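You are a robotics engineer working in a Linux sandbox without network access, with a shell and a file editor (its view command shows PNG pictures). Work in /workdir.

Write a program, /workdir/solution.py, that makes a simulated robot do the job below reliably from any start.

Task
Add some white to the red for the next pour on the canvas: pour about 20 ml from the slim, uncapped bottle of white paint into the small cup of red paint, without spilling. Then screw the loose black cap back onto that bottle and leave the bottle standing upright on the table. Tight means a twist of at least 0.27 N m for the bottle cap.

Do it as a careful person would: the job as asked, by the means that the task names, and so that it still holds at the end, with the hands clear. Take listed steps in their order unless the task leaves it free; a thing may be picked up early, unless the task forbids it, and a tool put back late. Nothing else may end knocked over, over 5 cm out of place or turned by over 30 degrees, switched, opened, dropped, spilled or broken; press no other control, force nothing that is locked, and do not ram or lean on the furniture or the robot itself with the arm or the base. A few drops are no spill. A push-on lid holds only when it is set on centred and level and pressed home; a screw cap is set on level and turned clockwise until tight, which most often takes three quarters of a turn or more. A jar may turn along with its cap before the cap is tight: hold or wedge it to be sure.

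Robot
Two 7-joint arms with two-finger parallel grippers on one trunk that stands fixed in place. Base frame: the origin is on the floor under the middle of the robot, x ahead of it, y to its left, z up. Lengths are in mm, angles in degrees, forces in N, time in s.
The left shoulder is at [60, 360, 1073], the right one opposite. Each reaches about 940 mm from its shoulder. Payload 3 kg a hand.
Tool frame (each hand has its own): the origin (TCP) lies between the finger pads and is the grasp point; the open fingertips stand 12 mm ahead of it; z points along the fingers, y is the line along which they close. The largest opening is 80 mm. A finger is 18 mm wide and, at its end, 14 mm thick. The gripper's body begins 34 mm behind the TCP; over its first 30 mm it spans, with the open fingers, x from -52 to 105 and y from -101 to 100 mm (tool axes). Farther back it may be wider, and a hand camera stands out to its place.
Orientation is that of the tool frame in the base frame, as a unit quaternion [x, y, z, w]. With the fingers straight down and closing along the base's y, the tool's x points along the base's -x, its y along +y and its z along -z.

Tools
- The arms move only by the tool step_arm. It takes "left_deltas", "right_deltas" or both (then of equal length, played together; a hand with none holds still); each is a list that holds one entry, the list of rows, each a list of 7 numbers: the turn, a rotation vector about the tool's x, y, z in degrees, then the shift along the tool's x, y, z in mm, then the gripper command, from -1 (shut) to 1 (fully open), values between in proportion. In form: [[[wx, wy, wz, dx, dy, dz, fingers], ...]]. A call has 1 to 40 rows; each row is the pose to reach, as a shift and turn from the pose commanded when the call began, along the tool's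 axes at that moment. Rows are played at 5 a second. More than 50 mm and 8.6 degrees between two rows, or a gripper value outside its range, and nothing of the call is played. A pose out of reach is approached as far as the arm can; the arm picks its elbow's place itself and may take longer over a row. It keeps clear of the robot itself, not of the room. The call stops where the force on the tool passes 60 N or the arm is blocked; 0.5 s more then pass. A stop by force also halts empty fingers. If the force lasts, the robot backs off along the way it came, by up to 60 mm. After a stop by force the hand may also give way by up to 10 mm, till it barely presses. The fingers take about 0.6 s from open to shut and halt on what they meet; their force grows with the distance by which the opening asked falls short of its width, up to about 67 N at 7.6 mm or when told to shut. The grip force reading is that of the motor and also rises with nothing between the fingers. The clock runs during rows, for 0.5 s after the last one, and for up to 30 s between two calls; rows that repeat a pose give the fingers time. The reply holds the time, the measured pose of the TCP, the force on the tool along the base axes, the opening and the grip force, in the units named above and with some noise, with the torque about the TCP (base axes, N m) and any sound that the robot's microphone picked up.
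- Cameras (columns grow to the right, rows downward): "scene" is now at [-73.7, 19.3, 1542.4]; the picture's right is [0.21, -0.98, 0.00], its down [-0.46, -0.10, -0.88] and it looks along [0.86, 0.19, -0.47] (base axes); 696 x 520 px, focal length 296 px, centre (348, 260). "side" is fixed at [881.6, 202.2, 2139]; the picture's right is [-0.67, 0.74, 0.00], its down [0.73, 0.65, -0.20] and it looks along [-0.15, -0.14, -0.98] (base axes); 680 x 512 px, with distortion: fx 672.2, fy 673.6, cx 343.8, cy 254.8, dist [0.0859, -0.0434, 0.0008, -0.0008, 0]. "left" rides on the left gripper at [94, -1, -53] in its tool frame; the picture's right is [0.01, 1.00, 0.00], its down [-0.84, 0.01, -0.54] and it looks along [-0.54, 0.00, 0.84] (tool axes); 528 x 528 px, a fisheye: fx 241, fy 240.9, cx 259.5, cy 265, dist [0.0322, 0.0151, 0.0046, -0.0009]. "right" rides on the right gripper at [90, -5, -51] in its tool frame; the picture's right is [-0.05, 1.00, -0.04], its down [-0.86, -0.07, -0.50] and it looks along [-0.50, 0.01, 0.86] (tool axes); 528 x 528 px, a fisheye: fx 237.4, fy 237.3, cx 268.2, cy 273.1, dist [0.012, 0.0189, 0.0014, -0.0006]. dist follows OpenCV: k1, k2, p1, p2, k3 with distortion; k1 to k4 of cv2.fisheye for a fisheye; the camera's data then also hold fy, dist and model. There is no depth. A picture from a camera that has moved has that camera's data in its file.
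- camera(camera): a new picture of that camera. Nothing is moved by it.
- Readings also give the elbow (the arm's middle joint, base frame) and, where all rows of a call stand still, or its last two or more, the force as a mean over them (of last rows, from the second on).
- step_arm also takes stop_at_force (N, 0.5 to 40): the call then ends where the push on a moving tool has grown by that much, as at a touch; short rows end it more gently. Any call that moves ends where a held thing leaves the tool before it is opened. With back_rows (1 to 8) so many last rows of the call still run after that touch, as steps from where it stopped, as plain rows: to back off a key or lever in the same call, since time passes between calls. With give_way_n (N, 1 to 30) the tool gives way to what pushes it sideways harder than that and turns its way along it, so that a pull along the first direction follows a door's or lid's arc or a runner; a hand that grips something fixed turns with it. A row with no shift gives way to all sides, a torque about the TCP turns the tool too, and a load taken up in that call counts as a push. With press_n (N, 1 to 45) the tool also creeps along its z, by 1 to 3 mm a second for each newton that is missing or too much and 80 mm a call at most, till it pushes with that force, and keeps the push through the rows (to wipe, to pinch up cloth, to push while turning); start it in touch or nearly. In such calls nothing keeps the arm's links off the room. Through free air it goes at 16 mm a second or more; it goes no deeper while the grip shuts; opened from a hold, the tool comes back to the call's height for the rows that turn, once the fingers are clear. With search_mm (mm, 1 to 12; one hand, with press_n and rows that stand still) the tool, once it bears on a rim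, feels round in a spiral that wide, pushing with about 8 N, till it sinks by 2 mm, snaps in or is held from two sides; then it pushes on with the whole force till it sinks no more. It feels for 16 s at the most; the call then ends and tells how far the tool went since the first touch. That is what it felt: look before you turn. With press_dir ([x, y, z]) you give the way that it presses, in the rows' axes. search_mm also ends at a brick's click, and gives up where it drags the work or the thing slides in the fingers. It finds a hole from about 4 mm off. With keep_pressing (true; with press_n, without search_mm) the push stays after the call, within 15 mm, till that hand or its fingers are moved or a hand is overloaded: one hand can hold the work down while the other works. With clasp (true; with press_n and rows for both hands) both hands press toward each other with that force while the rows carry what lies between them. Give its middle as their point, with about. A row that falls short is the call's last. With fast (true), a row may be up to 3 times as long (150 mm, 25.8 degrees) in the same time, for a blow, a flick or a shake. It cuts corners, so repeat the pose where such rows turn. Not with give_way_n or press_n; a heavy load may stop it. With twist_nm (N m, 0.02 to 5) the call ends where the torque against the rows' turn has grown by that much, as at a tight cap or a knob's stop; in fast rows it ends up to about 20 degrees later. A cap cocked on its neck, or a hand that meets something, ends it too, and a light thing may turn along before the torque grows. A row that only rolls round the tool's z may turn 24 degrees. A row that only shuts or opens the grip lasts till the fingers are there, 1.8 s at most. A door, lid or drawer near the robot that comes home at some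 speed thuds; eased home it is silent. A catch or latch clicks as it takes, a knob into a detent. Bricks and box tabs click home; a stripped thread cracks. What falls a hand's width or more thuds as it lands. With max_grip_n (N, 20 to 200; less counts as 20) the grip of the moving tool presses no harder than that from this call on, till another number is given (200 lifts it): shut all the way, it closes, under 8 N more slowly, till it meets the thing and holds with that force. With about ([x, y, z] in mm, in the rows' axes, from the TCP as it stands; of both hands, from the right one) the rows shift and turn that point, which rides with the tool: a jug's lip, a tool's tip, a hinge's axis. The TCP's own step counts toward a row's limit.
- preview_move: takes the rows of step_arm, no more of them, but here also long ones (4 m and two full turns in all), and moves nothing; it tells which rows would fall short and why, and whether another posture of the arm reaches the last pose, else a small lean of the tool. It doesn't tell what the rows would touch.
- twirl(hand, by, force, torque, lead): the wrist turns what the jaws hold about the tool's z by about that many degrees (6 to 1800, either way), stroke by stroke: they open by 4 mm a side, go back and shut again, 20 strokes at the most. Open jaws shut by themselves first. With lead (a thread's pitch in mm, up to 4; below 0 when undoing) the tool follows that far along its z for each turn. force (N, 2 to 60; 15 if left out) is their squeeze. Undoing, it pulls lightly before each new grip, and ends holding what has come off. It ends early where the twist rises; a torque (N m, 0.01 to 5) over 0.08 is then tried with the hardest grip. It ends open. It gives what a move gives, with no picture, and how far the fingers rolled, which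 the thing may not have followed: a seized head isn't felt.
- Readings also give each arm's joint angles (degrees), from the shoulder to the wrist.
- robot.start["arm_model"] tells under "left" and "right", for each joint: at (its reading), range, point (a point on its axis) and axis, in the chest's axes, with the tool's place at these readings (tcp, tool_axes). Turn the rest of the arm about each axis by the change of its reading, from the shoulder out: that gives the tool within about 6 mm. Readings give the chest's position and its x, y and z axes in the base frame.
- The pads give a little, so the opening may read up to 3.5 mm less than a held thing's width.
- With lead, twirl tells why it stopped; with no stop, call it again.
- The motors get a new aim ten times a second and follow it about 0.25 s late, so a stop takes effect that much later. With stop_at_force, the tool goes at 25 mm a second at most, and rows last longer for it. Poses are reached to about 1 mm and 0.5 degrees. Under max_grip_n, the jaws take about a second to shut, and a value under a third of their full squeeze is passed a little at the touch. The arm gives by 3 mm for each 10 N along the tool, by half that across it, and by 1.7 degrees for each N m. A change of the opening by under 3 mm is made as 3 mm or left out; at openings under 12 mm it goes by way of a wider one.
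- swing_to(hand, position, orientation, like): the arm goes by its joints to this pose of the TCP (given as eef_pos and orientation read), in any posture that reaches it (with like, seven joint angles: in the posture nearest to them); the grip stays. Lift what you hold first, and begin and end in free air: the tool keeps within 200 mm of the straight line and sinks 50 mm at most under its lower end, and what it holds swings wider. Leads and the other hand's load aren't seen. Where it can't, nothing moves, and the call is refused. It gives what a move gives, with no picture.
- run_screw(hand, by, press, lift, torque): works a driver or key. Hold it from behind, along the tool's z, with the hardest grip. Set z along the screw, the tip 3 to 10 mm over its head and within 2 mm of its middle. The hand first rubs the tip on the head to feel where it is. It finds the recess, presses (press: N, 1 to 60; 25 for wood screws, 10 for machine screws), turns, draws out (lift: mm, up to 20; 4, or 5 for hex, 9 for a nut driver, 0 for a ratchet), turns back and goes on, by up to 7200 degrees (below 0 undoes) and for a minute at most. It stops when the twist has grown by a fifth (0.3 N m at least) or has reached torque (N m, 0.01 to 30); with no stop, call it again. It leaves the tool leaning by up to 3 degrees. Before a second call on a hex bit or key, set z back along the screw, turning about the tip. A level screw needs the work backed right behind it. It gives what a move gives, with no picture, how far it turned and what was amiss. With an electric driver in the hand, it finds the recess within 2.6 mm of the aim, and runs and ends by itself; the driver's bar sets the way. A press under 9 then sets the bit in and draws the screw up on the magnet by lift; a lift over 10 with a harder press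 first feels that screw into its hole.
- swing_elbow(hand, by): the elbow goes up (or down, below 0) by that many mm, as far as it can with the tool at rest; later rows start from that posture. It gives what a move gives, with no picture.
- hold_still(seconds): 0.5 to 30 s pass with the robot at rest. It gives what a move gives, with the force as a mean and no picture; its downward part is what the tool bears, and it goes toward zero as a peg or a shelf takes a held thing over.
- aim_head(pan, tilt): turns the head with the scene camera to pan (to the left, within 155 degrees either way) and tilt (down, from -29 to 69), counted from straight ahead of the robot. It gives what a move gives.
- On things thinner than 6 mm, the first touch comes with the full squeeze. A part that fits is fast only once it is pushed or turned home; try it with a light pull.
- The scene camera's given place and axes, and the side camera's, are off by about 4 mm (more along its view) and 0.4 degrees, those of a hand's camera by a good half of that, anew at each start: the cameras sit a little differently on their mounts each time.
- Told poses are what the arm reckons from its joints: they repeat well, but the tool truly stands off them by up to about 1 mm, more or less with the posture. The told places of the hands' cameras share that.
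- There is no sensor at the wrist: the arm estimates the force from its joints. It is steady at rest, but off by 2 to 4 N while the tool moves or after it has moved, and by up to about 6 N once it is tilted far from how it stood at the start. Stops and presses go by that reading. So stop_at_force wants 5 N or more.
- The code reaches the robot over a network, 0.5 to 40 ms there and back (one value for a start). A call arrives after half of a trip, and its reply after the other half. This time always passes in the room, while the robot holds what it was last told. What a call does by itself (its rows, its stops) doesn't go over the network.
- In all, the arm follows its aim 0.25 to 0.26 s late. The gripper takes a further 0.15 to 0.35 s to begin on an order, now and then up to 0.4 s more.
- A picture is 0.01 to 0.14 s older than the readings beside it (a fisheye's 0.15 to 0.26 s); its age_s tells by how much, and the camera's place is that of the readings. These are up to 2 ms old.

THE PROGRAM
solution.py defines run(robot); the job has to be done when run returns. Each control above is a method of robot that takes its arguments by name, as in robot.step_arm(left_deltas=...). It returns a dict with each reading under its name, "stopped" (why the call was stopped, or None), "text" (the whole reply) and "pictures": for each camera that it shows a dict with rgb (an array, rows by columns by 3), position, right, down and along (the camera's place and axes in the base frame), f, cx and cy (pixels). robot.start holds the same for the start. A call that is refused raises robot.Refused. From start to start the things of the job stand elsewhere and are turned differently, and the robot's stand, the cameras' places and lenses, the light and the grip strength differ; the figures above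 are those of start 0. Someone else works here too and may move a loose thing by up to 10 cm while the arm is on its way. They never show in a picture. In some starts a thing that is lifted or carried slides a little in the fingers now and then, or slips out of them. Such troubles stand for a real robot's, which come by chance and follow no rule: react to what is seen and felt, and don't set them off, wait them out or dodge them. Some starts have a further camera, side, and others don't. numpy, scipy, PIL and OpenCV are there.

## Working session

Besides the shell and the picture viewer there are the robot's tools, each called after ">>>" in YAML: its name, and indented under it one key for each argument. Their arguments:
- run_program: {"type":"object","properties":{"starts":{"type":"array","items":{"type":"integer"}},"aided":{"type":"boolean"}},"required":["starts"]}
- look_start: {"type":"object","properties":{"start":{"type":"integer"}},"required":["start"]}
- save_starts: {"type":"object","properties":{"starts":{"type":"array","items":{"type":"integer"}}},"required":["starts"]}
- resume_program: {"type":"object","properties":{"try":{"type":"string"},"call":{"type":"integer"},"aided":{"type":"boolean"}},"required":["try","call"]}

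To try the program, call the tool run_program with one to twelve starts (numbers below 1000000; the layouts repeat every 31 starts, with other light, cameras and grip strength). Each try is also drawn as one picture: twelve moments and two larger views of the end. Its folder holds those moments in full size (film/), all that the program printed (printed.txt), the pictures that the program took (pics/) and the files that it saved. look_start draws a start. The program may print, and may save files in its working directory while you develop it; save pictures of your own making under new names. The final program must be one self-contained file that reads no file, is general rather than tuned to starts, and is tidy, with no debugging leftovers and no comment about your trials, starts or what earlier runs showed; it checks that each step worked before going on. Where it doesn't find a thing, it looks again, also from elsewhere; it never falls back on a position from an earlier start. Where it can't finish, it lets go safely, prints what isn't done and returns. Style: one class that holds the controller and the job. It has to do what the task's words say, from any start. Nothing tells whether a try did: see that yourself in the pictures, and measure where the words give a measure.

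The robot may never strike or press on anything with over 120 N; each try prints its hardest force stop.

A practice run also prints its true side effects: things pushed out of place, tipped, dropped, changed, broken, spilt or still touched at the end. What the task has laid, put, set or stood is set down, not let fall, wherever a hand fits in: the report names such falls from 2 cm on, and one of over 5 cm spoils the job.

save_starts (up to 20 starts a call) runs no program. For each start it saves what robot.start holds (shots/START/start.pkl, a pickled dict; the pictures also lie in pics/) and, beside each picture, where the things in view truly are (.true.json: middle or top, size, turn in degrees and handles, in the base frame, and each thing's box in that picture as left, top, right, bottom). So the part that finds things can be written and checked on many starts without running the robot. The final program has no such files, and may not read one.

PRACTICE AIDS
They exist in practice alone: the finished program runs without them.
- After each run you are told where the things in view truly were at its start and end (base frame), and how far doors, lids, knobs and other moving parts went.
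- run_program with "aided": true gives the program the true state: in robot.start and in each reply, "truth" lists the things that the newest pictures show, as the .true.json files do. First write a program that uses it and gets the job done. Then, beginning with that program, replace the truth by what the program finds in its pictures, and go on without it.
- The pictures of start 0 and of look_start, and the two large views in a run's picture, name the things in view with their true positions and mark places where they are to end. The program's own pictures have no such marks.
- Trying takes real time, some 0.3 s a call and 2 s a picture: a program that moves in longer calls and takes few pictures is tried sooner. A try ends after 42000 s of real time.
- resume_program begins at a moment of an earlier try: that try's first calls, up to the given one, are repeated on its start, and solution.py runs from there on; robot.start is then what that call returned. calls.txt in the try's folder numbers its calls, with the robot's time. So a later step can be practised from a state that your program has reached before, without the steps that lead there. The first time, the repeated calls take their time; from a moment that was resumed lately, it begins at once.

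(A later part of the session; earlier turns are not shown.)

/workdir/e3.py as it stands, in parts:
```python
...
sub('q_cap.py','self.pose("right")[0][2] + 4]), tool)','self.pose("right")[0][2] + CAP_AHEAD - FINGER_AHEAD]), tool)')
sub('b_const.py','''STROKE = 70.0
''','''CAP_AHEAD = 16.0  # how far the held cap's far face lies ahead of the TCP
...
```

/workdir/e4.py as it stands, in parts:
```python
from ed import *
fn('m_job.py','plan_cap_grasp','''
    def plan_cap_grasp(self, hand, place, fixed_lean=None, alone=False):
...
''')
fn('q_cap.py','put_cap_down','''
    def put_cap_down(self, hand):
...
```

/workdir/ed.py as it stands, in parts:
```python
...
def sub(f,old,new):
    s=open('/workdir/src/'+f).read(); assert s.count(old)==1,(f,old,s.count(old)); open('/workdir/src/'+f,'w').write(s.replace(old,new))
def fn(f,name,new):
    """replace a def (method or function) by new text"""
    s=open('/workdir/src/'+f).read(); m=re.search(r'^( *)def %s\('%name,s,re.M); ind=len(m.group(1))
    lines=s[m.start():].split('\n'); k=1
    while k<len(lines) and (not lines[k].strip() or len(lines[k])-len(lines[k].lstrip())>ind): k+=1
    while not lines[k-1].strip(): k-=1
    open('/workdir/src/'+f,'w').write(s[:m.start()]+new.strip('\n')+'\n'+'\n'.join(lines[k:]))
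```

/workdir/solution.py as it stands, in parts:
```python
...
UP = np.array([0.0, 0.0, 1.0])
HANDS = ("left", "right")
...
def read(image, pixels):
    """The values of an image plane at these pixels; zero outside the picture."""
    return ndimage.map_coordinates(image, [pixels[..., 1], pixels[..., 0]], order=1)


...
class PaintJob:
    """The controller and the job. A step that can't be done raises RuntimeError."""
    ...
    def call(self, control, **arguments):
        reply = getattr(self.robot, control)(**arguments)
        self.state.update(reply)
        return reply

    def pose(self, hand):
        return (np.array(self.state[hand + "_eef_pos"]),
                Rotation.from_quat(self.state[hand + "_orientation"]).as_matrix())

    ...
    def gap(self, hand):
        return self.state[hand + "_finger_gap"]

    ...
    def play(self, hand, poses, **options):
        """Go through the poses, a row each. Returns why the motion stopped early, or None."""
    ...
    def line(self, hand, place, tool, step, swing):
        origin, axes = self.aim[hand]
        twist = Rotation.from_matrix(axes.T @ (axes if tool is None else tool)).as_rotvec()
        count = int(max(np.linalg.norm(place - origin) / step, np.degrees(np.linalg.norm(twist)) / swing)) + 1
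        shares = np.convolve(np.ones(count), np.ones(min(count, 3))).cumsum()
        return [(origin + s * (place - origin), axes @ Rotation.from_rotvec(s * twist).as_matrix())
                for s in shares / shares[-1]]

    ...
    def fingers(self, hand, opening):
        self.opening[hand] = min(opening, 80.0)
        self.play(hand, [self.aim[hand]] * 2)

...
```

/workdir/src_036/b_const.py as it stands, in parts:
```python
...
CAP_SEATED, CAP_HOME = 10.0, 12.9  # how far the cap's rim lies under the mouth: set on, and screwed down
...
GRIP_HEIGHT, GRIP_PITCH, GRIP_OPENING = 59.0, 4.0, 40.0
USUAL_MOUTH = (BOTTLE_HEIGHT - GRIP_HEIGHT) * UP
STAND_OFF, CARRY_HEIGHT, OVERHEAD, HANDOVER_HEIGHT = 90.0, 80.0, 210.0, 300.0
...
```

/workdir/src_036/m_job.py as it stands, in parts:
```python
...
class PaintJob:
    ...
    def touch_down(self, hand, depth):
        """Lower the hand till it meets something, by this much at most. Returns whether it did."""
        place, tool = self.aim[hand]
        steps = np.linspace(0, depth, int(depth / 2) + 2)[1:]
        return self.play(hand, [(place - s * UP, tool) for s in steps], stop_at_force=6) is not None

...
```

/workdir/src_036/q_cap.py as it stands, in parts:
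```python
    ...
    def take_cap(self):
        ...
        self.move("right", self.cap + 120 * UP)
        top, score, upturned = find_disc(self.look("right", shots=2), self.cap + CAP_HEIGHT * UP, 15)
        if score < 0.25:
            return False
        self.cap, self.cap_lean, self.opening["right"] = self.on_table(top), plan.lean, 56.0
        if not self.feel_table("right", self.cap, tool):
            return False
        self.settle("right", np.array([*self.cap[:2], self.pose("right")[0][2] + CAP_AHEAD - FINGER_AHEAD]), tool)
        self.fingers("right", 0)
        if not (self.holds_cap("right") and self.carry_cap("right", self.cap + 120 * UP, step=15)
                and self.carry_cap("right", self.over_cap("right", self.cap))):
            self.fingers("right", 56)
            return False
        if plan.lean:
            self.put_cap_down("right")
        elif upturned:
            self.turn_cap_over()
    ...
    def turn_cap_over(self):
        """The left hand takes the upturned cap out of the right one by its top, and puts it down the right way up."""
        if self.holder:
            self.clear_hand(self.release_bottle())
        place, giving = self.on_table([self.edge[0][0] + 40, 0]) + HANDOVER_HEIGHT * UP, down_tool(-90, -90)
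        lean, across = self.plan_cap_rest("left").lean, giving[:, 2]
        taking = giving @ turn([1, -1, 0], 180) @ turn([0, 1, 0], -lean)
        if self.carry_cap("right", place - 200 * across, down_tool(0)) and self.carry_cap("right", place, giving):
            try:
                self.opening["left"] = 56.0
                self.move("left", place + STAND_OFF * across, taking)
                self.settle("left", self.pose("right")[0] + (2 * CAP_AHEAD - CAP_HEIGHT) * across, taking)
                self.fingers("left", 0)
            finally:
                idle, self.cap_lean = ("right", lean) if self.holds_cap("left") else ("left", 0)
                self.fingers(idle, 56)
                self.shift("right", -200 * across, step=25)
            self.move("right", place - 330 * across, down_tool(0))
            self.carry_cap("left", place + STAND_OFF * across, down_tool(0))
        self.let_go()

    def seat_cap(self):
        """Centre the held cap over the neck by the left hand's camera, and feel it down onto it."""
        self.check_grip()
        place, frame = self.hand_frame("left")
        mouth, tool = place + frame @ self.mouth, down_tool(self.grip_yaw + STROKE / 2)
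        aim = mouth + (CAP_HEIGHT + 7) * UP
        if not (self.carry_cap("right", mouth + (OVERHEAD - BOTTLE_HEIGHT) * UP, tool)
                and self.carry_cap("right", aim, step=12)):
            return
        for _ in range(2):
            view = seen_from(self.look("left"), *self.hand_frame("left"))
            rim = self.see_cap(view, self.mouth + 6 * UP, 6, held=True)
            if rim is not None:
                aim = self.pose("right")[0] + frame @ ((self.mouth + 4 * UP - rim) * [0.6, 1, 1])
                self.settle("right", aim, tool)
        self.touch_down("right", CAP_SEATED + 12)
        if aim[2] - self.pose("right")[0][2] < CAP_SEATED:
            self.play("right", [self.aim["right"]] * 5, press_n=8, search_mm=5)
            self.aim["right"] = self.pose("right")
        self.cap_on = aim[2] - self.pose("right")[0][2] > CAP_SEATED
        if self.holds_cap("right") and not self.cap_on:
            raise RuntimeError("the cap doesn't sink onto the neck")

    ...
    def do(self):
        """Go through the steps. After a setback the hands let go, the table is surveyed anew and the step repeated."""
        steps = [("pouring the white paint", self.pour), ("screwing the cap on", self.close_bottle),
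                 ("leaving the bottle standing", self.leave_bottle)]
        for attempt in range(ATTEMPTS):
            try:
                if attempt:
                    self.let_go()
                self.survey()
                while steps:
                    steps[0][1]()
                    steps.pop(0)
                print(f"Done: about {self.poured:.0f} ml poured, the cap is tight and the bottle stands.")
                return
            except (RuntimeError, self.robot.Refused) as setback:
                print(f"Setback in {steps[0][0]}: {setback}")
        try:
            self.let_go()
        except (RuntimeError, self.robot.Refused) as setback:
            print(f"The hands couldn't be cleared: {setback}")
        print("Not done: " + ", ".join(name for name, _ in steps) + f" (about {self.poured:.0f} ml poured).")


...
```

View /workdir/runs/036_start1011/film.png

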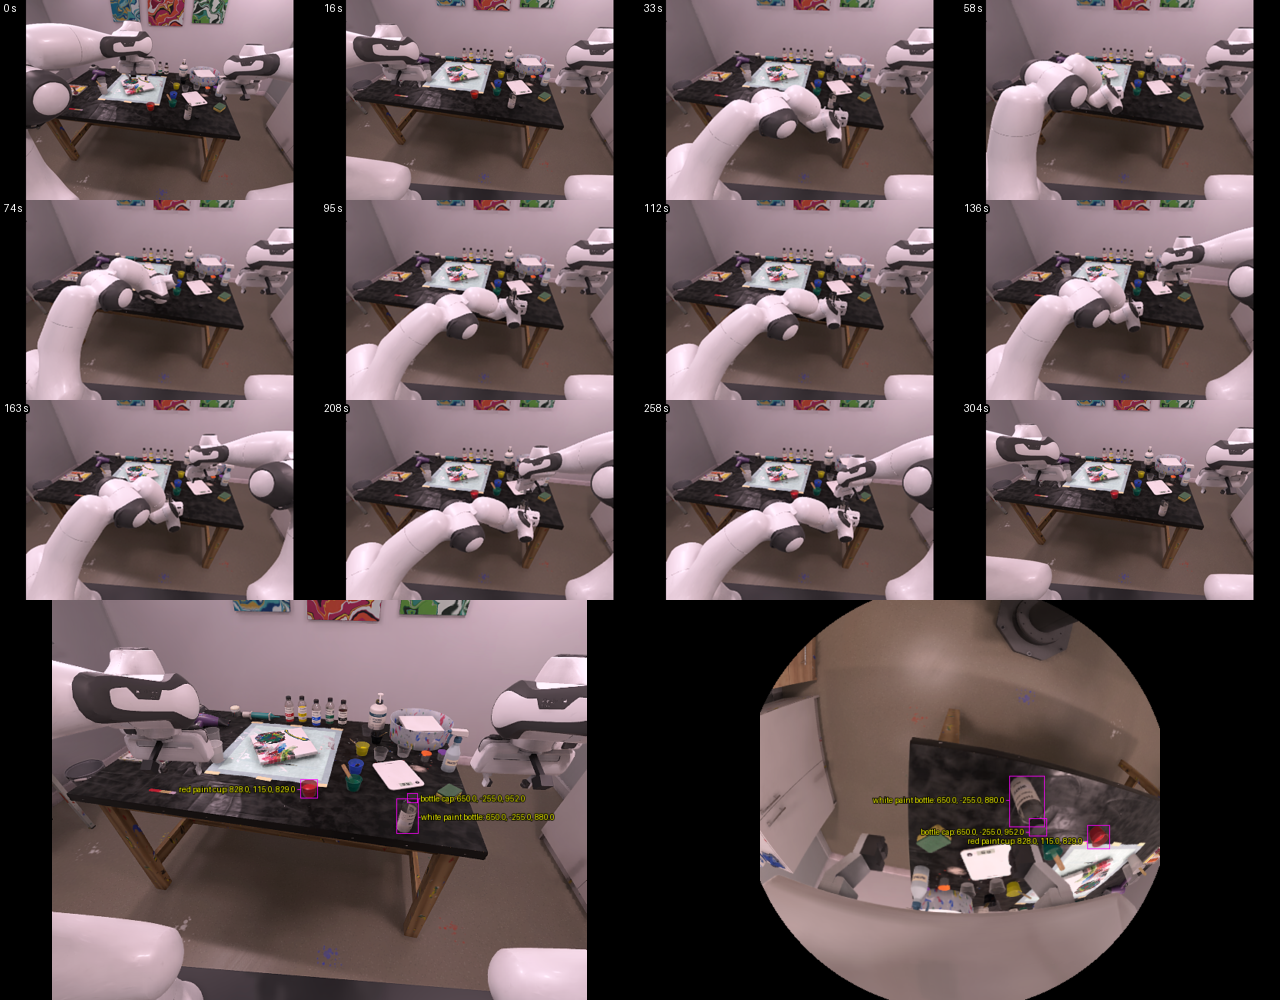

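```bash
cd /workdir && cat > dev/probe.py <<'E'

def run(robot):
    st = dict(robot.start); j = PaintJob.__new__(PaintJob); j.robot = robot; j.state = st
    j.aim = {h: j.pose(h) for h in HANDS}; j.opening = dict(left=40, right=56)
    def show(tag):
        r = j.call('camera', camera='right'); t = [x for x in r.get('truth') or [] if x['name'] == 'bottle cap']
        print(tag, j.state['time_s'], j.pose('right')[0].round(), j.gap('right'), j.state['right_finger_force'], [(x['centre'], x['tilt']) for x in t])
    p = j.aim['right'][0]
    j.fingers('right', OPEN); show('shut')
    for q, step in ((p + 103 * UP, 15), (p + 193 * UP - [30, 0, 0], 30)):
        s = j.play('right', j.line('right', q, None, step, 6)); show(str(s)[:60])
        if s: break
    for _ in range(4): j.call('hold_still', seconds=0.5); show('')
E
(cat src/*.py dev/probe.py; echo "OPEN = 0") > solution.py
```

```text
(no output)
```

>>> resume_program:
  try: "036_start1000"
  call: 144
  aided: true

```text
start 1000: the program ran to its end; ended at 159 s after 12 calls; force stops 0; side effects: bottle white is still touched; picture: runs/037_start1000/film.png
truly, at the start (base frame, mm): white paint bottle middle [818.0, -37.0, 885.0], turned 143.0 degrees; red paint cup middle [742.0, 174.0, 835.0], turned 57.0 degrees; bottle cap middle [811.0, -190.0, 817.0], turned -116.0 degrees
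truly, at the end (base frame, mm): white paint bottle middle [754.0, -31.0, 885.0], turned 144.0 degrees; red paint cup middle [742.0, 174.0, 835.0], turned 57.0 degrees; bottle cap middle [805.0, -158.0, 817.0], turned 158.0 degrees; green paint cup middle [984.0, 82.0, 835.0], turned -113.0 degrees; scale tare button middle [1058.0, -241.0, 828.0], slid to -0.0 (shut 0.0, open 2.0); green-tipped stir stick middle [985.0, 105.0, 857.0], turned 89.0 degrees; sponge middle [1019.0, -350.0, 825.0]; scale middle [1093.0, -145.0, 818.0], turned -53.0 degrees; blue-tipped stir stick middle [1088.0, 65.0, 854.0], turned 164.0 degrees; blue paint cup middle [1108.0, 60.0, 835.0], turned -92.0 degrees; water spray bottle middle [1175.0, -380.0, 914.0], turned -103.0 degrees
truly, parts that move: spray bottle trigger turns from 0 (shut) to 20 (open) degrees: -0 at the start, -0 to -0 on the way, -0 at the end; scale tare button slides from 0 (shut) to 2 (open) mm: -0 at the start, -0 to -0 on the way, -0 at the end
shut 153.1 [ 812. -191.  825.] 29.6 52.9 [([812.0, -190.0, 817.0], 0)]
stopped in row 8 (right hand): the held thing left the tool; 155.0 [ 812. -191.  917.] 0.0 40.6 [([805.0, -158.0, 817.0], 180)]
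 156.1 [ 812. -191.  917.] 0.0 41.1 [([805.0, -158.0, 817.0], 180)]
 157.1 [ 812. -191.  917.] 0.0 40.9 [([805.0, -158.0, 817.0], 180)]
 158.2 [ 812. -191.  917.] 0.0 41.0 [([805.0, -158.0, 817.0], 180)]
 159.2 [ 812. -191.  917.] 0.0 40.3 [([805.0, -158.0, 817.0], 180)]
```

```bash
cd /workdir && python - <<'E'
s=open('dev/probe.py').read()
s=s.replace("j.fingers('right', OPEN); show('shut')","j.opening['right'] = OPEN; j.play('right', [j.aim['right']] * 2, **KW); show('shut')").replace("range(4): j.call('hold_still', seconds=0.5)","range(1): j.call('hold_still', seconds=2)")
open('dev/probe.py','w').write(s)
E
(cat src/*.py dev/probe.py; echo "OPEN = 0; KW = dict(max_grip_n=20)") > solution.py
```

```text
(no output)
```

>>> resume_program:
  try: "036_start1000"
  call: 144
  aided: true

```text
start 1000: the program ran to its end; ended at 162 s after 8 calls; force stops 0; side effects: bottle white is still touched; bottle white/cap is still touched; picture: runs/038_start1000/film.png
truly, at the start (base frame, mm): white paint bottle middle [818.0, -37.0, 885.0], turned 143.0 degrees; red paint cup middle [742.0, 174.0, 835.0], turned 57.0 degrees; bottle cap middle [811.0, -190.0, 817.0], turned -116.0 degrees
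truly, at the end (base frame, mm): white paint bottle middle [754.0, -31.0, 885.0], turned 144.0 degrees; red paint cup middle [742.0, 174.0, 835.0], turned 57.0 degrees; bottle cap middle [782.0, -190.0, 1010.0], turned -116.0 degrees; green paint cup middle [984.0, 82.0, 835.0], turned -113.0 degrees; green-tipped stir stick middle [985.0, 105.0, 857.0], turned 89.0 degrees; scale tare button middle [1058.0, -241.0, 828.0], slid to -0.0 (shut 0.0, open 2.0); sponge middle [1019.0, -350.0, 825.0]; blue-tipped stir stick middle [1088.0, 65.0, 854.0], turned 164.0 degrees; scale middle [1093.0, -145.0, 818.0], turned -53.0 degrees; blue paint cup middle [1108.0, 60.0, 835.0], turned -92.0 degrees; spray bottle trigger middle [1182.0, -352.0, 976.0], turned to -0.0 degrees (shut 0.0, open 20.0)
truly, parts that move: spray bottle trigger turns from 0 (shut) to 20 (open) degrees: -0 at the start, -0 to -0 on the way, -0 at the end; scale tare button slides from 0 (shut) to 2 (open) mm: -0 at the start, -0 to -0 on the way, -0 at the end
shut 154.9 [ 812. -191.  825.] 30.1 15.8 [([812.0, -190.0, 817.0], 0)]
None 157.3 [ 812. -191.  928.] 30.1 15.8 [([813.0, -190.0, 920.0], 0)]
None 159.7 [ 782. -191. 1018.] 30.1 16.0 [([782.0, -190.0, 1010.0], 0)]
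 162.2 [ 782. -191. 1018.] 30.1 16.2 [([782.0, -190.0, 1010.0], 0)]
```

```bash
cd /workdir && if ! grep -q LIGHT_GRIP src/b_const.py; then python - <<'E'
from ed import *
fn('m_job.py','fingers','''
    def fingers(self, hand, opening, force=FULL_GRIP):
        self.opening[hand] = min(opening, 80.0)
        self.play(hand, [self.aim[hand]] * 2, max_grip_n=force)
''')
sub('b_const.py','USUAL_MOUTH =','LIGHT_GRIP, FULL_GRIP = 20, 200  # N: the limit for carrying the thin cap, and no limit\nUSUAL_MOUTH =')
sub('q_cap.py','self.fingers("right", 0)','self.fingers("right", 0, LIGHT_GRIP)')
sub('q_cap.py','self.fingers("left", 0)','self.fingers("left", 0, LIGHT_GRIP)')
sub('q_cap.py','''        self.touch_down("right", CAP_SEATED + 12)
''','''        self.touch_down("right", CAP_SEATED + 12)
        self.fingers("right", 0)
''')
sub('q_cap.py','"leaving the bottle standing"','"seeing the capped bottle stand"')
E
fi; grep -n "LIGHT_GRIP" src/*.py | cut -c1-100; cat src/*.py dev/trace.py dev/flip.py > solution.py; python -c "import solution"
```

```text
src/b_const.py:28:LIGHT_GRIP, FULL_GRIP = 20, 200  # N: the limit for carrying the thin cap, and no 
src/q_cap.py:72:        self.fingers("right", 0, LIGHT_GRIP)
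src/q_cap.py:105:                self.fingers("left", 0, LIGHT_GRIP)
```

>>> run_program:
  starts: [531,532,533]
  aided: true

```text
start 531: the program ran to its end; ended at 320 s after 218 calls; force stops 0; side effects: none; picture: runs/039_start531/film.png
truly, at the start (base frame, mm): white paint bottle middle [759.0, 28.0, 880.0], turned 160.0 degrees; red paint cup middle [885.0, 422.0, 830.0], turned -152.0 degrees; bottle cap middle [868.0, -77.0, 811.0], turned -57.0 degrees
truly, at the end (base frame, mm): white paint bottle middle [779.0, -89.0, 880.0], turned 158.0 degrees; red paint cup middle [885.0, 422.0, 830.0], turned -152.0 degrees
truly, parts that move: scale tare button slides from 0 (shut) to 2 (open) mm: -0 at the start, -0 to -0 on the way, -0 at the end; spray bottle trigger turns from 0 (shut) to 20 (open) degrees: -0 at the start, -0 to -0 on the way, -0 at the end; orange pot lid turns from 0 (shut) to 130 (open) degrees: -0 at the start, -0 to -0 on the way, -0 at the end
Done: about 20 ml poured, the cap is tight and the bottle stands.

start 532: the program ran to its end; ended at 363 s after 215 calls; force stops 0; side effects: none; picture: runs/039_start532/film.png
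truly, at the start (base frame, mm): white paint bottle middle [677.0, 175.0, 883.0], turned 106.0 degrees; red paint cup middle [873.0, 321.0, 833.0], turned -35.0 degrees; bottle cap middle [766.0, -138.0, 815.0], turned -107.0 degrees
truly, at the end (base frame, mm): white paint bottle middle [719.0, 26.0, 883.0], turned 95.0 degrees; red paint cup middle [873.0, 321.0, 833.0], turned -35.0 degrees
truly, parts that move: scale tare button slides from 0 (shut) to 2 (open) mm: -0 at the start, -0 to -0 on the way, -0 at the end; spray bottle trigger turns from 0 (shut) to 20 (open) degrees: -0 at the start, -0 to -0 on the way, -0 at the end; orange pot lid turns from 0 (shut) to 130 (open) degrees: -0 at the start, -0 to -0 on the way, -0 at the end
Done: about 20 ml poured, the cap is tight and the bottle stands.

start 533: the program ran to its end; ended at 378 s after 226 calls; force stops 0; side effects: none; picture: runs/039_start533/film.png
truly, at the start (base frame, mm): white paint bottle middle [757.0, 182.0, 883.0], turned 3.0 degrees; red paint cup middle [781.0, 342.0, 833.0], turned -62.0 degrees; bottle cap middle [789.0, -117.0, 815.0], turned -138.0 degrees
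truly, at the end (base frame, mm): white paint bottle middle [710.0, 43.0, 883.0], turned -6.0 degrees; red paint cup middle [781.0, 342.0, 833.0], turned -62.0 degrees
truly, parts that move: scale tare button slides from 0 (shut) to 2 (open) mm: -0 at the start, -0 to -0 on the way, -0 at the end; spray bottle trigger turns from 0 (shut) to 20 (open) degrees: -0 at the start, -0 to -0 on the way, -0 at the end
Done: about 20 ml poured, the cap is tight and the bottle stands.
```

```bash
cd /workdir && ls src dev && cat src/*.py > solution.py && wc -l solution.py && python -c "import ast;ast.parse(open('solution.py').read());print('ok')" && sed -n 1,330p solution.py
```

```text
dev:
collect.py
flip.py
mover.py
nopour.py
probe.py
short.py
trace.py
weigh.py
x1.py
x2.py
x3.py
x4.py
x5.py
x6.py

src:
a_base.py
b_const.py
c_geom.py
d_arm.py
e_see.py
m_job.py
n_look.py
o_bottle.py
p_pour.py
q_cap.py
1442 solution.py
ok
"""Pour about 20 ml of white paint into the cup of red paint, then screw the cap onto the bottle.

Lengths are in mm, angles in degrees and volumes in ml. Places are in the base frame unless they
are said to be in a tool frame.
"""
from types import SimpleNamespace

import cv2
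import numpy as np
from scipy import ndimage
from scipy.optimize import least_squares
from scipy.spatial.transform import Rotation

UP = np.array([0.0, 0.0, 1.0])
HANDS = ("left", "right")

# The robot
PAD_CORNER = (7.15, 9.35, -3.45)  # the seam between pad and finger: tool x, depth behind the pad's face, tool z
FINGER_AHEAD = 12.0
STRAIGHT_ELBOW = 28.0
HAND_BALLS = np.array(
    [(x, side * y, z, radius) for side in (-1, 1) for x, y, z, radius in
     [(0, 47, 2, 12), (0, 55, -14, 13), (0, 64, -27, 14), (0, 83, -54, 24), (0, 75, -78, 30), (0, 42, -64, 32),
      (45, 45, -120, 26)]]
    + [(0, 0, -64, 32), (-35, 0, -58, 21), (95, 0, -62, 25), (60, 0, -85, 20), (0, 0, -120, 48),
       (0, 0, -165, 50), (0, 0, -215, 55)], float)

# The things, at their usual size
TABLE_HEIGHTS, TABLE_THICKNESS = (790.0, 800.0, 810.0), 35.0  # its top is looked for round these heights
BOTTLE_RADIUS, BOTTLE_HEIGHT, LABEL_TOP, NECK_RADIUS = 26.7, 152.0, 92.0, 11.5
PAINT_RADIUS = 25.5  # of the paint's surface in the bottle
ML_PER_MM = np.pi * PAINT_RADIUS ** 2 / 1000
CUP_RADIUS, CUP_FOOT_RADIUS, CUP_HEIGHT = 35.0, 25.5, 52.5
CAP_RADIUS, CAP_HEIGHT = 14.8, 15.4
CAP_SEATED, CAP_HOME = 10.0, 12.9  # how far the cap's rim lies under the mouth: set on, and screwed down

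# The job
DOSE, SHORTFALL = 20.0, 3.0
USUAL_LEVEL, USUAL_ONSET, DEGREES_PER_MM = 34.0, 93.7, 0.38  # the tilt at which paint enters the neck, by its level
ML_PER_DEGREE, FLOW_TIME = 4.5, 5.5  # what runs out in this many seconds for each degree of tilt
TIGHT, JUST_TIGHT = 0.45, 0.3  # N m: the twist that is aimed at, and the least that will do where the pads slip
GRIP_HEIGHT, GRIP_PITCH, GRIP_OPENING = 59.0, 4.0, 40.0
LIGHT_GRIP, FULL_GRIP = 20, 200  # N: the limit for carrying the thin cap, and no limit
USUAL_MOUTH = (BOTTLE_HEIGHT - GRIP_HEIGHT) * UP
STAND_OFF, CARRY_HEIGHT, OVERHEAD, HANDOVER_HEIGHT = 90.0, 80.0, 210.0, 300.0
LOOK_TILT, LAST_TILT = 60.0, 112.0
NARROW_ROOM, WIDE_ROOM = 110.0, 200.0
SEARCH_AREAS = [(800, -180), (780, -290), (800, -60), (740, 80), (900, -200)]  # they cover the right hand's reach
CAP_AHEAD = 16.0  # how far the held cap's far face lies ahead of the TCP
STROKE = 70.0
ATTEMPTS = 10


# ---------------------------------------------------------------- geometry

def turn(axis, degrees):
    """The matrix of a turn about an axis."""
    axis = np.asarray(axis, float)
    return Rotation.from_rotvec(axis / np.linalg.norm(axis) * np.radians(degrees)).as_matrix()


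def heading(degrees):
    """The level unit vector (or vectors) at this azimuth."""
    a = np.radians(degrees)
    return np.stack([np.cos(a), np.sin(a), np.zeros_like(a)], -1)


def azimuth(vector):
    return np.degrees(np.arctan2(vector[..., 1], vector[..., 0]))


def unit(vector):
    return vector / np.maximum(np.linalg.norm(vector, axis=-1, keepdims=True), 1e-9)


def apart(a, b):
    """The level distance between two places."""
    return np.linalg.norm((np.asarray(a) - np.asarray(b))[..., :2], axis=-1)


def spokes(count):
    return heading(np.arange(count) * 360.0 / count)


def grid(xs, ys, zs):
    return np.stack(np.meshgrid(xs, ys, zs, indexing="ij"), -1).astype(float)


# ---------------------------------------------------------------- pictures

def make_view(picture):
    """A picture with its camera's data, and the image planes that the searches work on."""
    u, _, vt = np.linalg.svd(np.array([picture["right"], picture["down"], picture["along"]], float))
    rgb = np.asarray(picture["rgb"], np.float32)
    fisheye = picture.get("model") == "fisheye"
    return SimpleNamespace(
        rgb=rgb, grey=rgb.mean(2), place=np.array(picture["position"], float), axes=u @ vt,
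        focal=np.array([picture["f"], picture.get("fy", picture["f"])]),
        centre=np.array([picture["cx"], picture["cy"]]) - 0.5,
        lens=np.array(picture["dist"], float) if fisheye else None,
        valid=np.ones(rgb.shape[:2], np.float32))


def seen_from(view, origin, axes):
    """The view with its camera's data in another frame."""
    return SimpleNamespace(**{**vars(view), "place": axes.T @ (view.place - origin), "axes": view.axes @ axes})


def project(view, points):
    """The pixels (column, row) at which the view shows the points."""
    local = (points - view.place) @ view.axes.T
    if view.lens is None:
        flat = local[..., :2] / np.maximum(local[..., 2:], 1e-3)
    else:
        off_axis = np.maximum(np.hypot(local[..., 0], local[..., 1]), 1e-9)
        angle = np.arctan2(off_axis, local[..., 2])
        square, k = np.minimum(angle, 1.6) ** 2, view.lens
        bent = angle * (1 + square * (k[0] + square * (k[1] + square * (k[2] + square * k[3]))))
        flat = local[..., :2] * (bent / off_axis)[..., None]
    return flat * view.focal + view.centre


def read(image, pixels):
    """The values of an image plane at these pixels; zero outside the picture."""
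    return ndimage.map_coordinates(image, [pixels[..., 1], pixels[..., 0]], order=1)


def edge_normals(view, points, along):
    """As complex numbers, the unit normals in the picture of edges that run along these directions."""
    return unit(project(view, points + 0.1 * along) - project(view, points)) @ [-1j, 1]


def fit_edges(sights, outline, guess, reaches, stiffness=0.0, either_way=False):
    """Fit a model to the places where an image falls off (with either_way: or rises) most steeply.

    sights is a list of (view, image). outline(view, parameters) gives points on the model's edges,
    the edges' directions there, and directions toward their dim side. Each round looks as many
    pixels to either side as its entry of reaches says. Returns the parameters, the share of edge
    points that agree with them, and the median contrast at those.
    """
    guess = np.array(guess, float)
    best = guess
    for reach in reaches:
        steps = np.arange(-reach - 1.5, reach + 1.6, 0.25)
        found = []
        for view, image in sights:
            points, along, outward = outline(view, best)
            pixels = project(view, points)
            normal = unit(project(view, points + 0.1 * along) - pixels)[:, ::-1] * [1, -1]
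            normal *= np.sign(((project(view, points + 0.1 * outward) - pixels) * normal).sum(1))[:, None]
            lines = pixels[:, None] + normal[:, None] * steps[:, None]
            fall = -4 * ndimage.gaussian_filter1d(read(image, lines), 3, axis=1, order=1)[:, 6:-6]
            fall = np.abs(fall) if either_way else fall
            shift = steps[6:-6][fall.argmax(1)]
            usable = (read(view.valid, lines).min(1) > 0.99) & (np.abs(shift) < reach) & (fall.max(1) > 0)
            found.append((view, pixels + normal * shift[:, None], normal, usable, fall.max(1)))
        usable = np.concatenate([f[3] for f in found])
        if usable.sum() < 8:
            return best, 0.0, 0.0

        def misfit(parameters):
            errors = [((project(view, outline(view, parameters)[0]) - aim) * normal).sum(1)[use]
                      for view, aim, normal, use, _ in found]
            return np.concatenate(errors + [(parameters - guess) * stiffness])

        fit = least_squares(misfit, best, loss="cauchy", f_scale=max(0.4, reach / 6))
        best = fit.x
    agree = np.abs(fit.fun[:usable.sum()]) < 0.9
    contrast = np.concatenate([f[4] for f in found])[usable][agree]
    return best, agree.sum() / len(usable), float(np.median(contrast)) if agree.any() else 0.0


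def camera_offset(view, gap):
    """How far a hand camera stands from its told place, judged by the seams behind the finger pads.

    The view is given in the tool frame. Returns None where the seams aren't seen.
    """
    x, depth, z = PAD_CORNER
    run = np.linspace(1.5, 14, 12)[:, None]
    points, along, inward = [], [], []
    for side in (-1, 1):
        for direction in ([0, 0, 1.0], [-1.0, 0, 0]):
            points.append([x, side * (gap / 2 + depth), z] + run * direction)
            along.append(0 * run + direction)
            inward.append(0 * run + [0, -side, 0])
    points, along, inward = (np.concatenate(part) for part in (points, along, inward))
    image = np.log(cv2.GaussianBlur(view.grey, (0, 0), 0.8) + 20)
    span = np.arange(-12, 12.1, 1.0)
    offsets = grid(span, span, span).reshape(-1, 1, 3)
    step = (read(image, project(view, points - 1.2 * inward - offsets))
            - read(image, project(view, points + 1.2 * inward - offsets)))
    start = offsets[np.minimum(step, 0.5).sum(1).argmax(), 0]
    offset, share, _ = fit_edges([(view, view.grey)], lambda _, d: (points - d, along, inward), start, (3, 2))
    return offset if share > 0.7 else None


# ---------------------------------------------------------------- arms

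def level_tool(yaw):
    """Tool axes with the fingers all but level, pointing at this azimuth, and the camera on top."""
    return turn(UP, yaw) @ turn([0, 1, 0], GRIP_PITCH) @ np.array([[0.0, 0, 1], [0, -1, 0], [1, 0, 0]])


def down_tool(yaw, lean=0.0):
    """Tool axes with the fingers down and the camera facing this azimuth; lean tips the fingers that way."""
    return turn(UP, yaw) @ turn([0, 1, 0], -lean) @ np.diag([-1.0, 1.0, -1.0])


def make_arm(start, hand):
    model, chest = start["arm_model"][hand], np.array(start["chest position"])
    to_base = np.array(start["chest axes"])
    return SimpleNamespace(
        at=np.array(model["at"]), limits=np.array(model["range"]), mirror=1 if hand == "left" else -1,
        points=np.array(model["point"]) @ to_base + chest, axes=unit(np.array(model["axis"]) @ to_base),
        tcp=np.array(model["tcp"]) @ to_base + chest, tool=(np.array(model["tool_axes"]) @ to_base).T)


def arm_frames(arm, joints):
    """For each row of joint angles: the tool's place and axes, and the joints' points and axes."""
    count = len(joints)
    rotation, shift = np.tile(np.eye(3), (count, 1, 1)), np.zeros((count, 3))
    points, axes = [], []
    for point, axis, change in zip(arm.points, arm.axes, np.radians(joints - arm.at).T):
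        points.append(rotation @ point + shift)
        axes.append(rotation @ axis)
        rotation = rotation @ Rotation.from_rotvec(change[:, None] * axis).as_matrix()
        shift = points[-1] - rotation @ point
    return rotation @ arm.tcp + shift, rotation @ arm.tool, np.stack(points, 1), np.stack(axes, 1)


def arm_reach(arm, joints, places, tools, rounds=14):
    """Bring each posture to its pose by small joint steps.

    Returns the postures and their slack: the degrees left to the nearest joint limit or to a
    stretched elbow, below zero where the pose isn't reached.
    """
    low, high = arm.limits.T.copy()
    low[3] = STRAIGHT_ELBOW
    for _ in range(rounds):
        tcp, tool, points, axes = arm_frames(arm, joints)
        twist = Rotation.from_matrix(tools @ tool.transpose(0, 2, 1)).as_rotvec()
        error = np.concatenate([(places - tcp) / 300, twist], 1)
        rates = np.concatenate([np.cross(axes, tcp[:, None] - points) / 300, axes], 2)
        step = rates @ np.linalg.solve(rates.transpose(0, 2, 1) @ rates + 1e-3 * np.eye(6), error[..., None])
        step = np.degrees(step[..., 0])
        joints = np.clip(joints + step / np.maximum(1, np.abs(step).max(1, keepdims=True) / 20), low, high)
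    slack = np.minimum(joints - low, high - joints).min(1)
    return joints, np.where(np.abs(error).max(1) < 0.005, slack, -99.0)


def arm_balls(arm, joints):
    """For each posture, balls (x, y, z, radius) that fill out the open hand, the wrist and the forearm."""
    tcp, tool, points, axes = arm_frames(arm, joints)
    wrist, elbow, across = points[:, 5], points[:, 3], -arm.mirror * axes[:, 5]
    links = [wrist, wrist + 80 * across, wrist + 80 * across + 0.25 * (elbow - wrist), (wrist + elbow) / 2, elbow]
    centres = np.concatenate([tcp[:, None] + HAND_BALLS[:, :3] @ tool.transpose(0, 2, 1), np.stack(links, 1)], 1)
    radii = np.concatenate([HAND_BALLS[:, 3], [58, 52, 50, 70, 75]])
    return np.concatenate([centres, np.broadcast_to(radii[:, None], (*centres.shape[:2], 1))], 2)


def room_left(balls, posts):
    """For each set of balls, the least distance to any upright cylinder (x, y, top, radius)."""
    posts = np.array(posts, float).reshape(-1, 4)
    beside = apart(balls[:, :, None], posts) - posts[:, 3]
    above = balls[:, :, None, 2] - posts[:, 2]
    distance = np.hypot(np.maximum(beside, 0), np.maximum(above, 0)) + np.minimum(np.maximum(beside, above), 0)
    return (distance - balls[:, :, None, 3]).min((1, 2), initial=999.0)


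def clear_sight(view, gap):
    """The part of a hand camera's picture that the hand itself leaves free. The view is in the tool frame."""
    rows, columns = view.grey.shape
    off_centre = np.hypot(np.arange(columns) - view.centre[0], np.arange(rows)[:, None] - view.centre[1])
    mask = (off_centre < np.percentile(off_centre[view.grey > 30], 99.9) - 3).astype(np.float32)
    edge = project(view, grid([20], np.linspace(-110, 110, 23), [-35]).reshape(-1, 3))
    shapes = [np.vstack([edge, [columns + 50, 2 * rows], [-50, 2 * rows]])]
    for side in (-1, 1):
        corners = [(x, side * (gap / 2 + y), z)
                   for x in (-10, 10) for y, z in [(-2, 13), (14, 13), (34, -36), (8, -36)]]
        shapes.append(cv2.convexHull(project(view, np.array(corners, float)).astype(np.float32)))
    for shape in shapes:
        cv2.fillPoly(mask, [np.round(shape).astype(np.int32)], 0)
    return mask


def colour_cast(view):
    """The colour that this camera gives the table's black top, scaled to a mean of one."""
    pixels = project(view, grid(np.arange(730, 870, 8), np.arange(-240, 420, 8), [np.mean(TABLE_HEIGHTS)]))
    pixels = pixels[read(view.valid, pixels) > 0.99]
    return np.array([np.median(read(view.rgb[..., c], pixels) / (read(view.grey, pixels) + 0.01)) for c in range(3)])


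def add_planes(view, cast):
    """Take the colour cast out, and add planes that lie above zero where the picture is white and where it is red."""
    view.rgb = view.rgb / cast.astype(np.float32)
    red, green, blue = cv2.split(cv2.GaussianBlur(view.rgb, (0, 0), 0.7))
    white = np.minimum(np.minimum(red, green), blue)
    view.white = white - 0.35 * np.percentile(white, 99)
    view.red = red - 1.15 * green


# ---------------------------------------------------------------- finding things

def silhouette(view, foot, radii, heights, counts):
    """The outline of an upright cone for fit_edges: counts gives the points on its foot, each side and its top."""
    foot = np.asarray(foot, float)[..., None, :]
    toward = view.place - foot
    flare = (radii[1] - radii[0]) / (heights[1] - heights[0])
    width = radii[0] + flare * (toward[..., 2] - heights[0])
    half = np.degrees(np.arccos(np.clip(width / np.maximum(apart(view.place, foot), 1), -1, 1)))
    low, side, top = ((np.arange(n) + 0.5) / max(n, 1) for n in counts)
    angle = np.concatenate([half * (2 * low - 1), half + 0 * side, -half + 0 * side, half + (360 - 2 * half) * top], -1)
    rise = np.concatenate([0 * low, side, side, 1 + 0 * top])[:, None]
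    outward = heading(azimuth(toward) + angle)
    points = foot + np.interp(rise, [0, 1], radii) * outward + np.interp(rise, [0, 1], heights) * UP
    return points, np.where((rise > 0) & (rise < 1), UP + flare * outward, np.cross(UP, outward)), outward


def ring(centre, radius, count=72):
    """A level circle for fit_edges."""
    outward = spokes(count)
    return centre[..., None, :] + radius * outward, np.cross(UP, outward), outward


def cup_outline(view, foot):
    return silhouette(view, foot, (CUP_FOOT_RADIUS, CUP_RADIUS), (0, CUP_HEIGHT), (6, 4, 14))


def bottle_outline(view, foot):
    return silhouette(view, foot, (BOTTLE_RADIUS, BOTTLE_RADIUS), (2, 0.8 * LABEL_TOP), (12, 8, 0))
```

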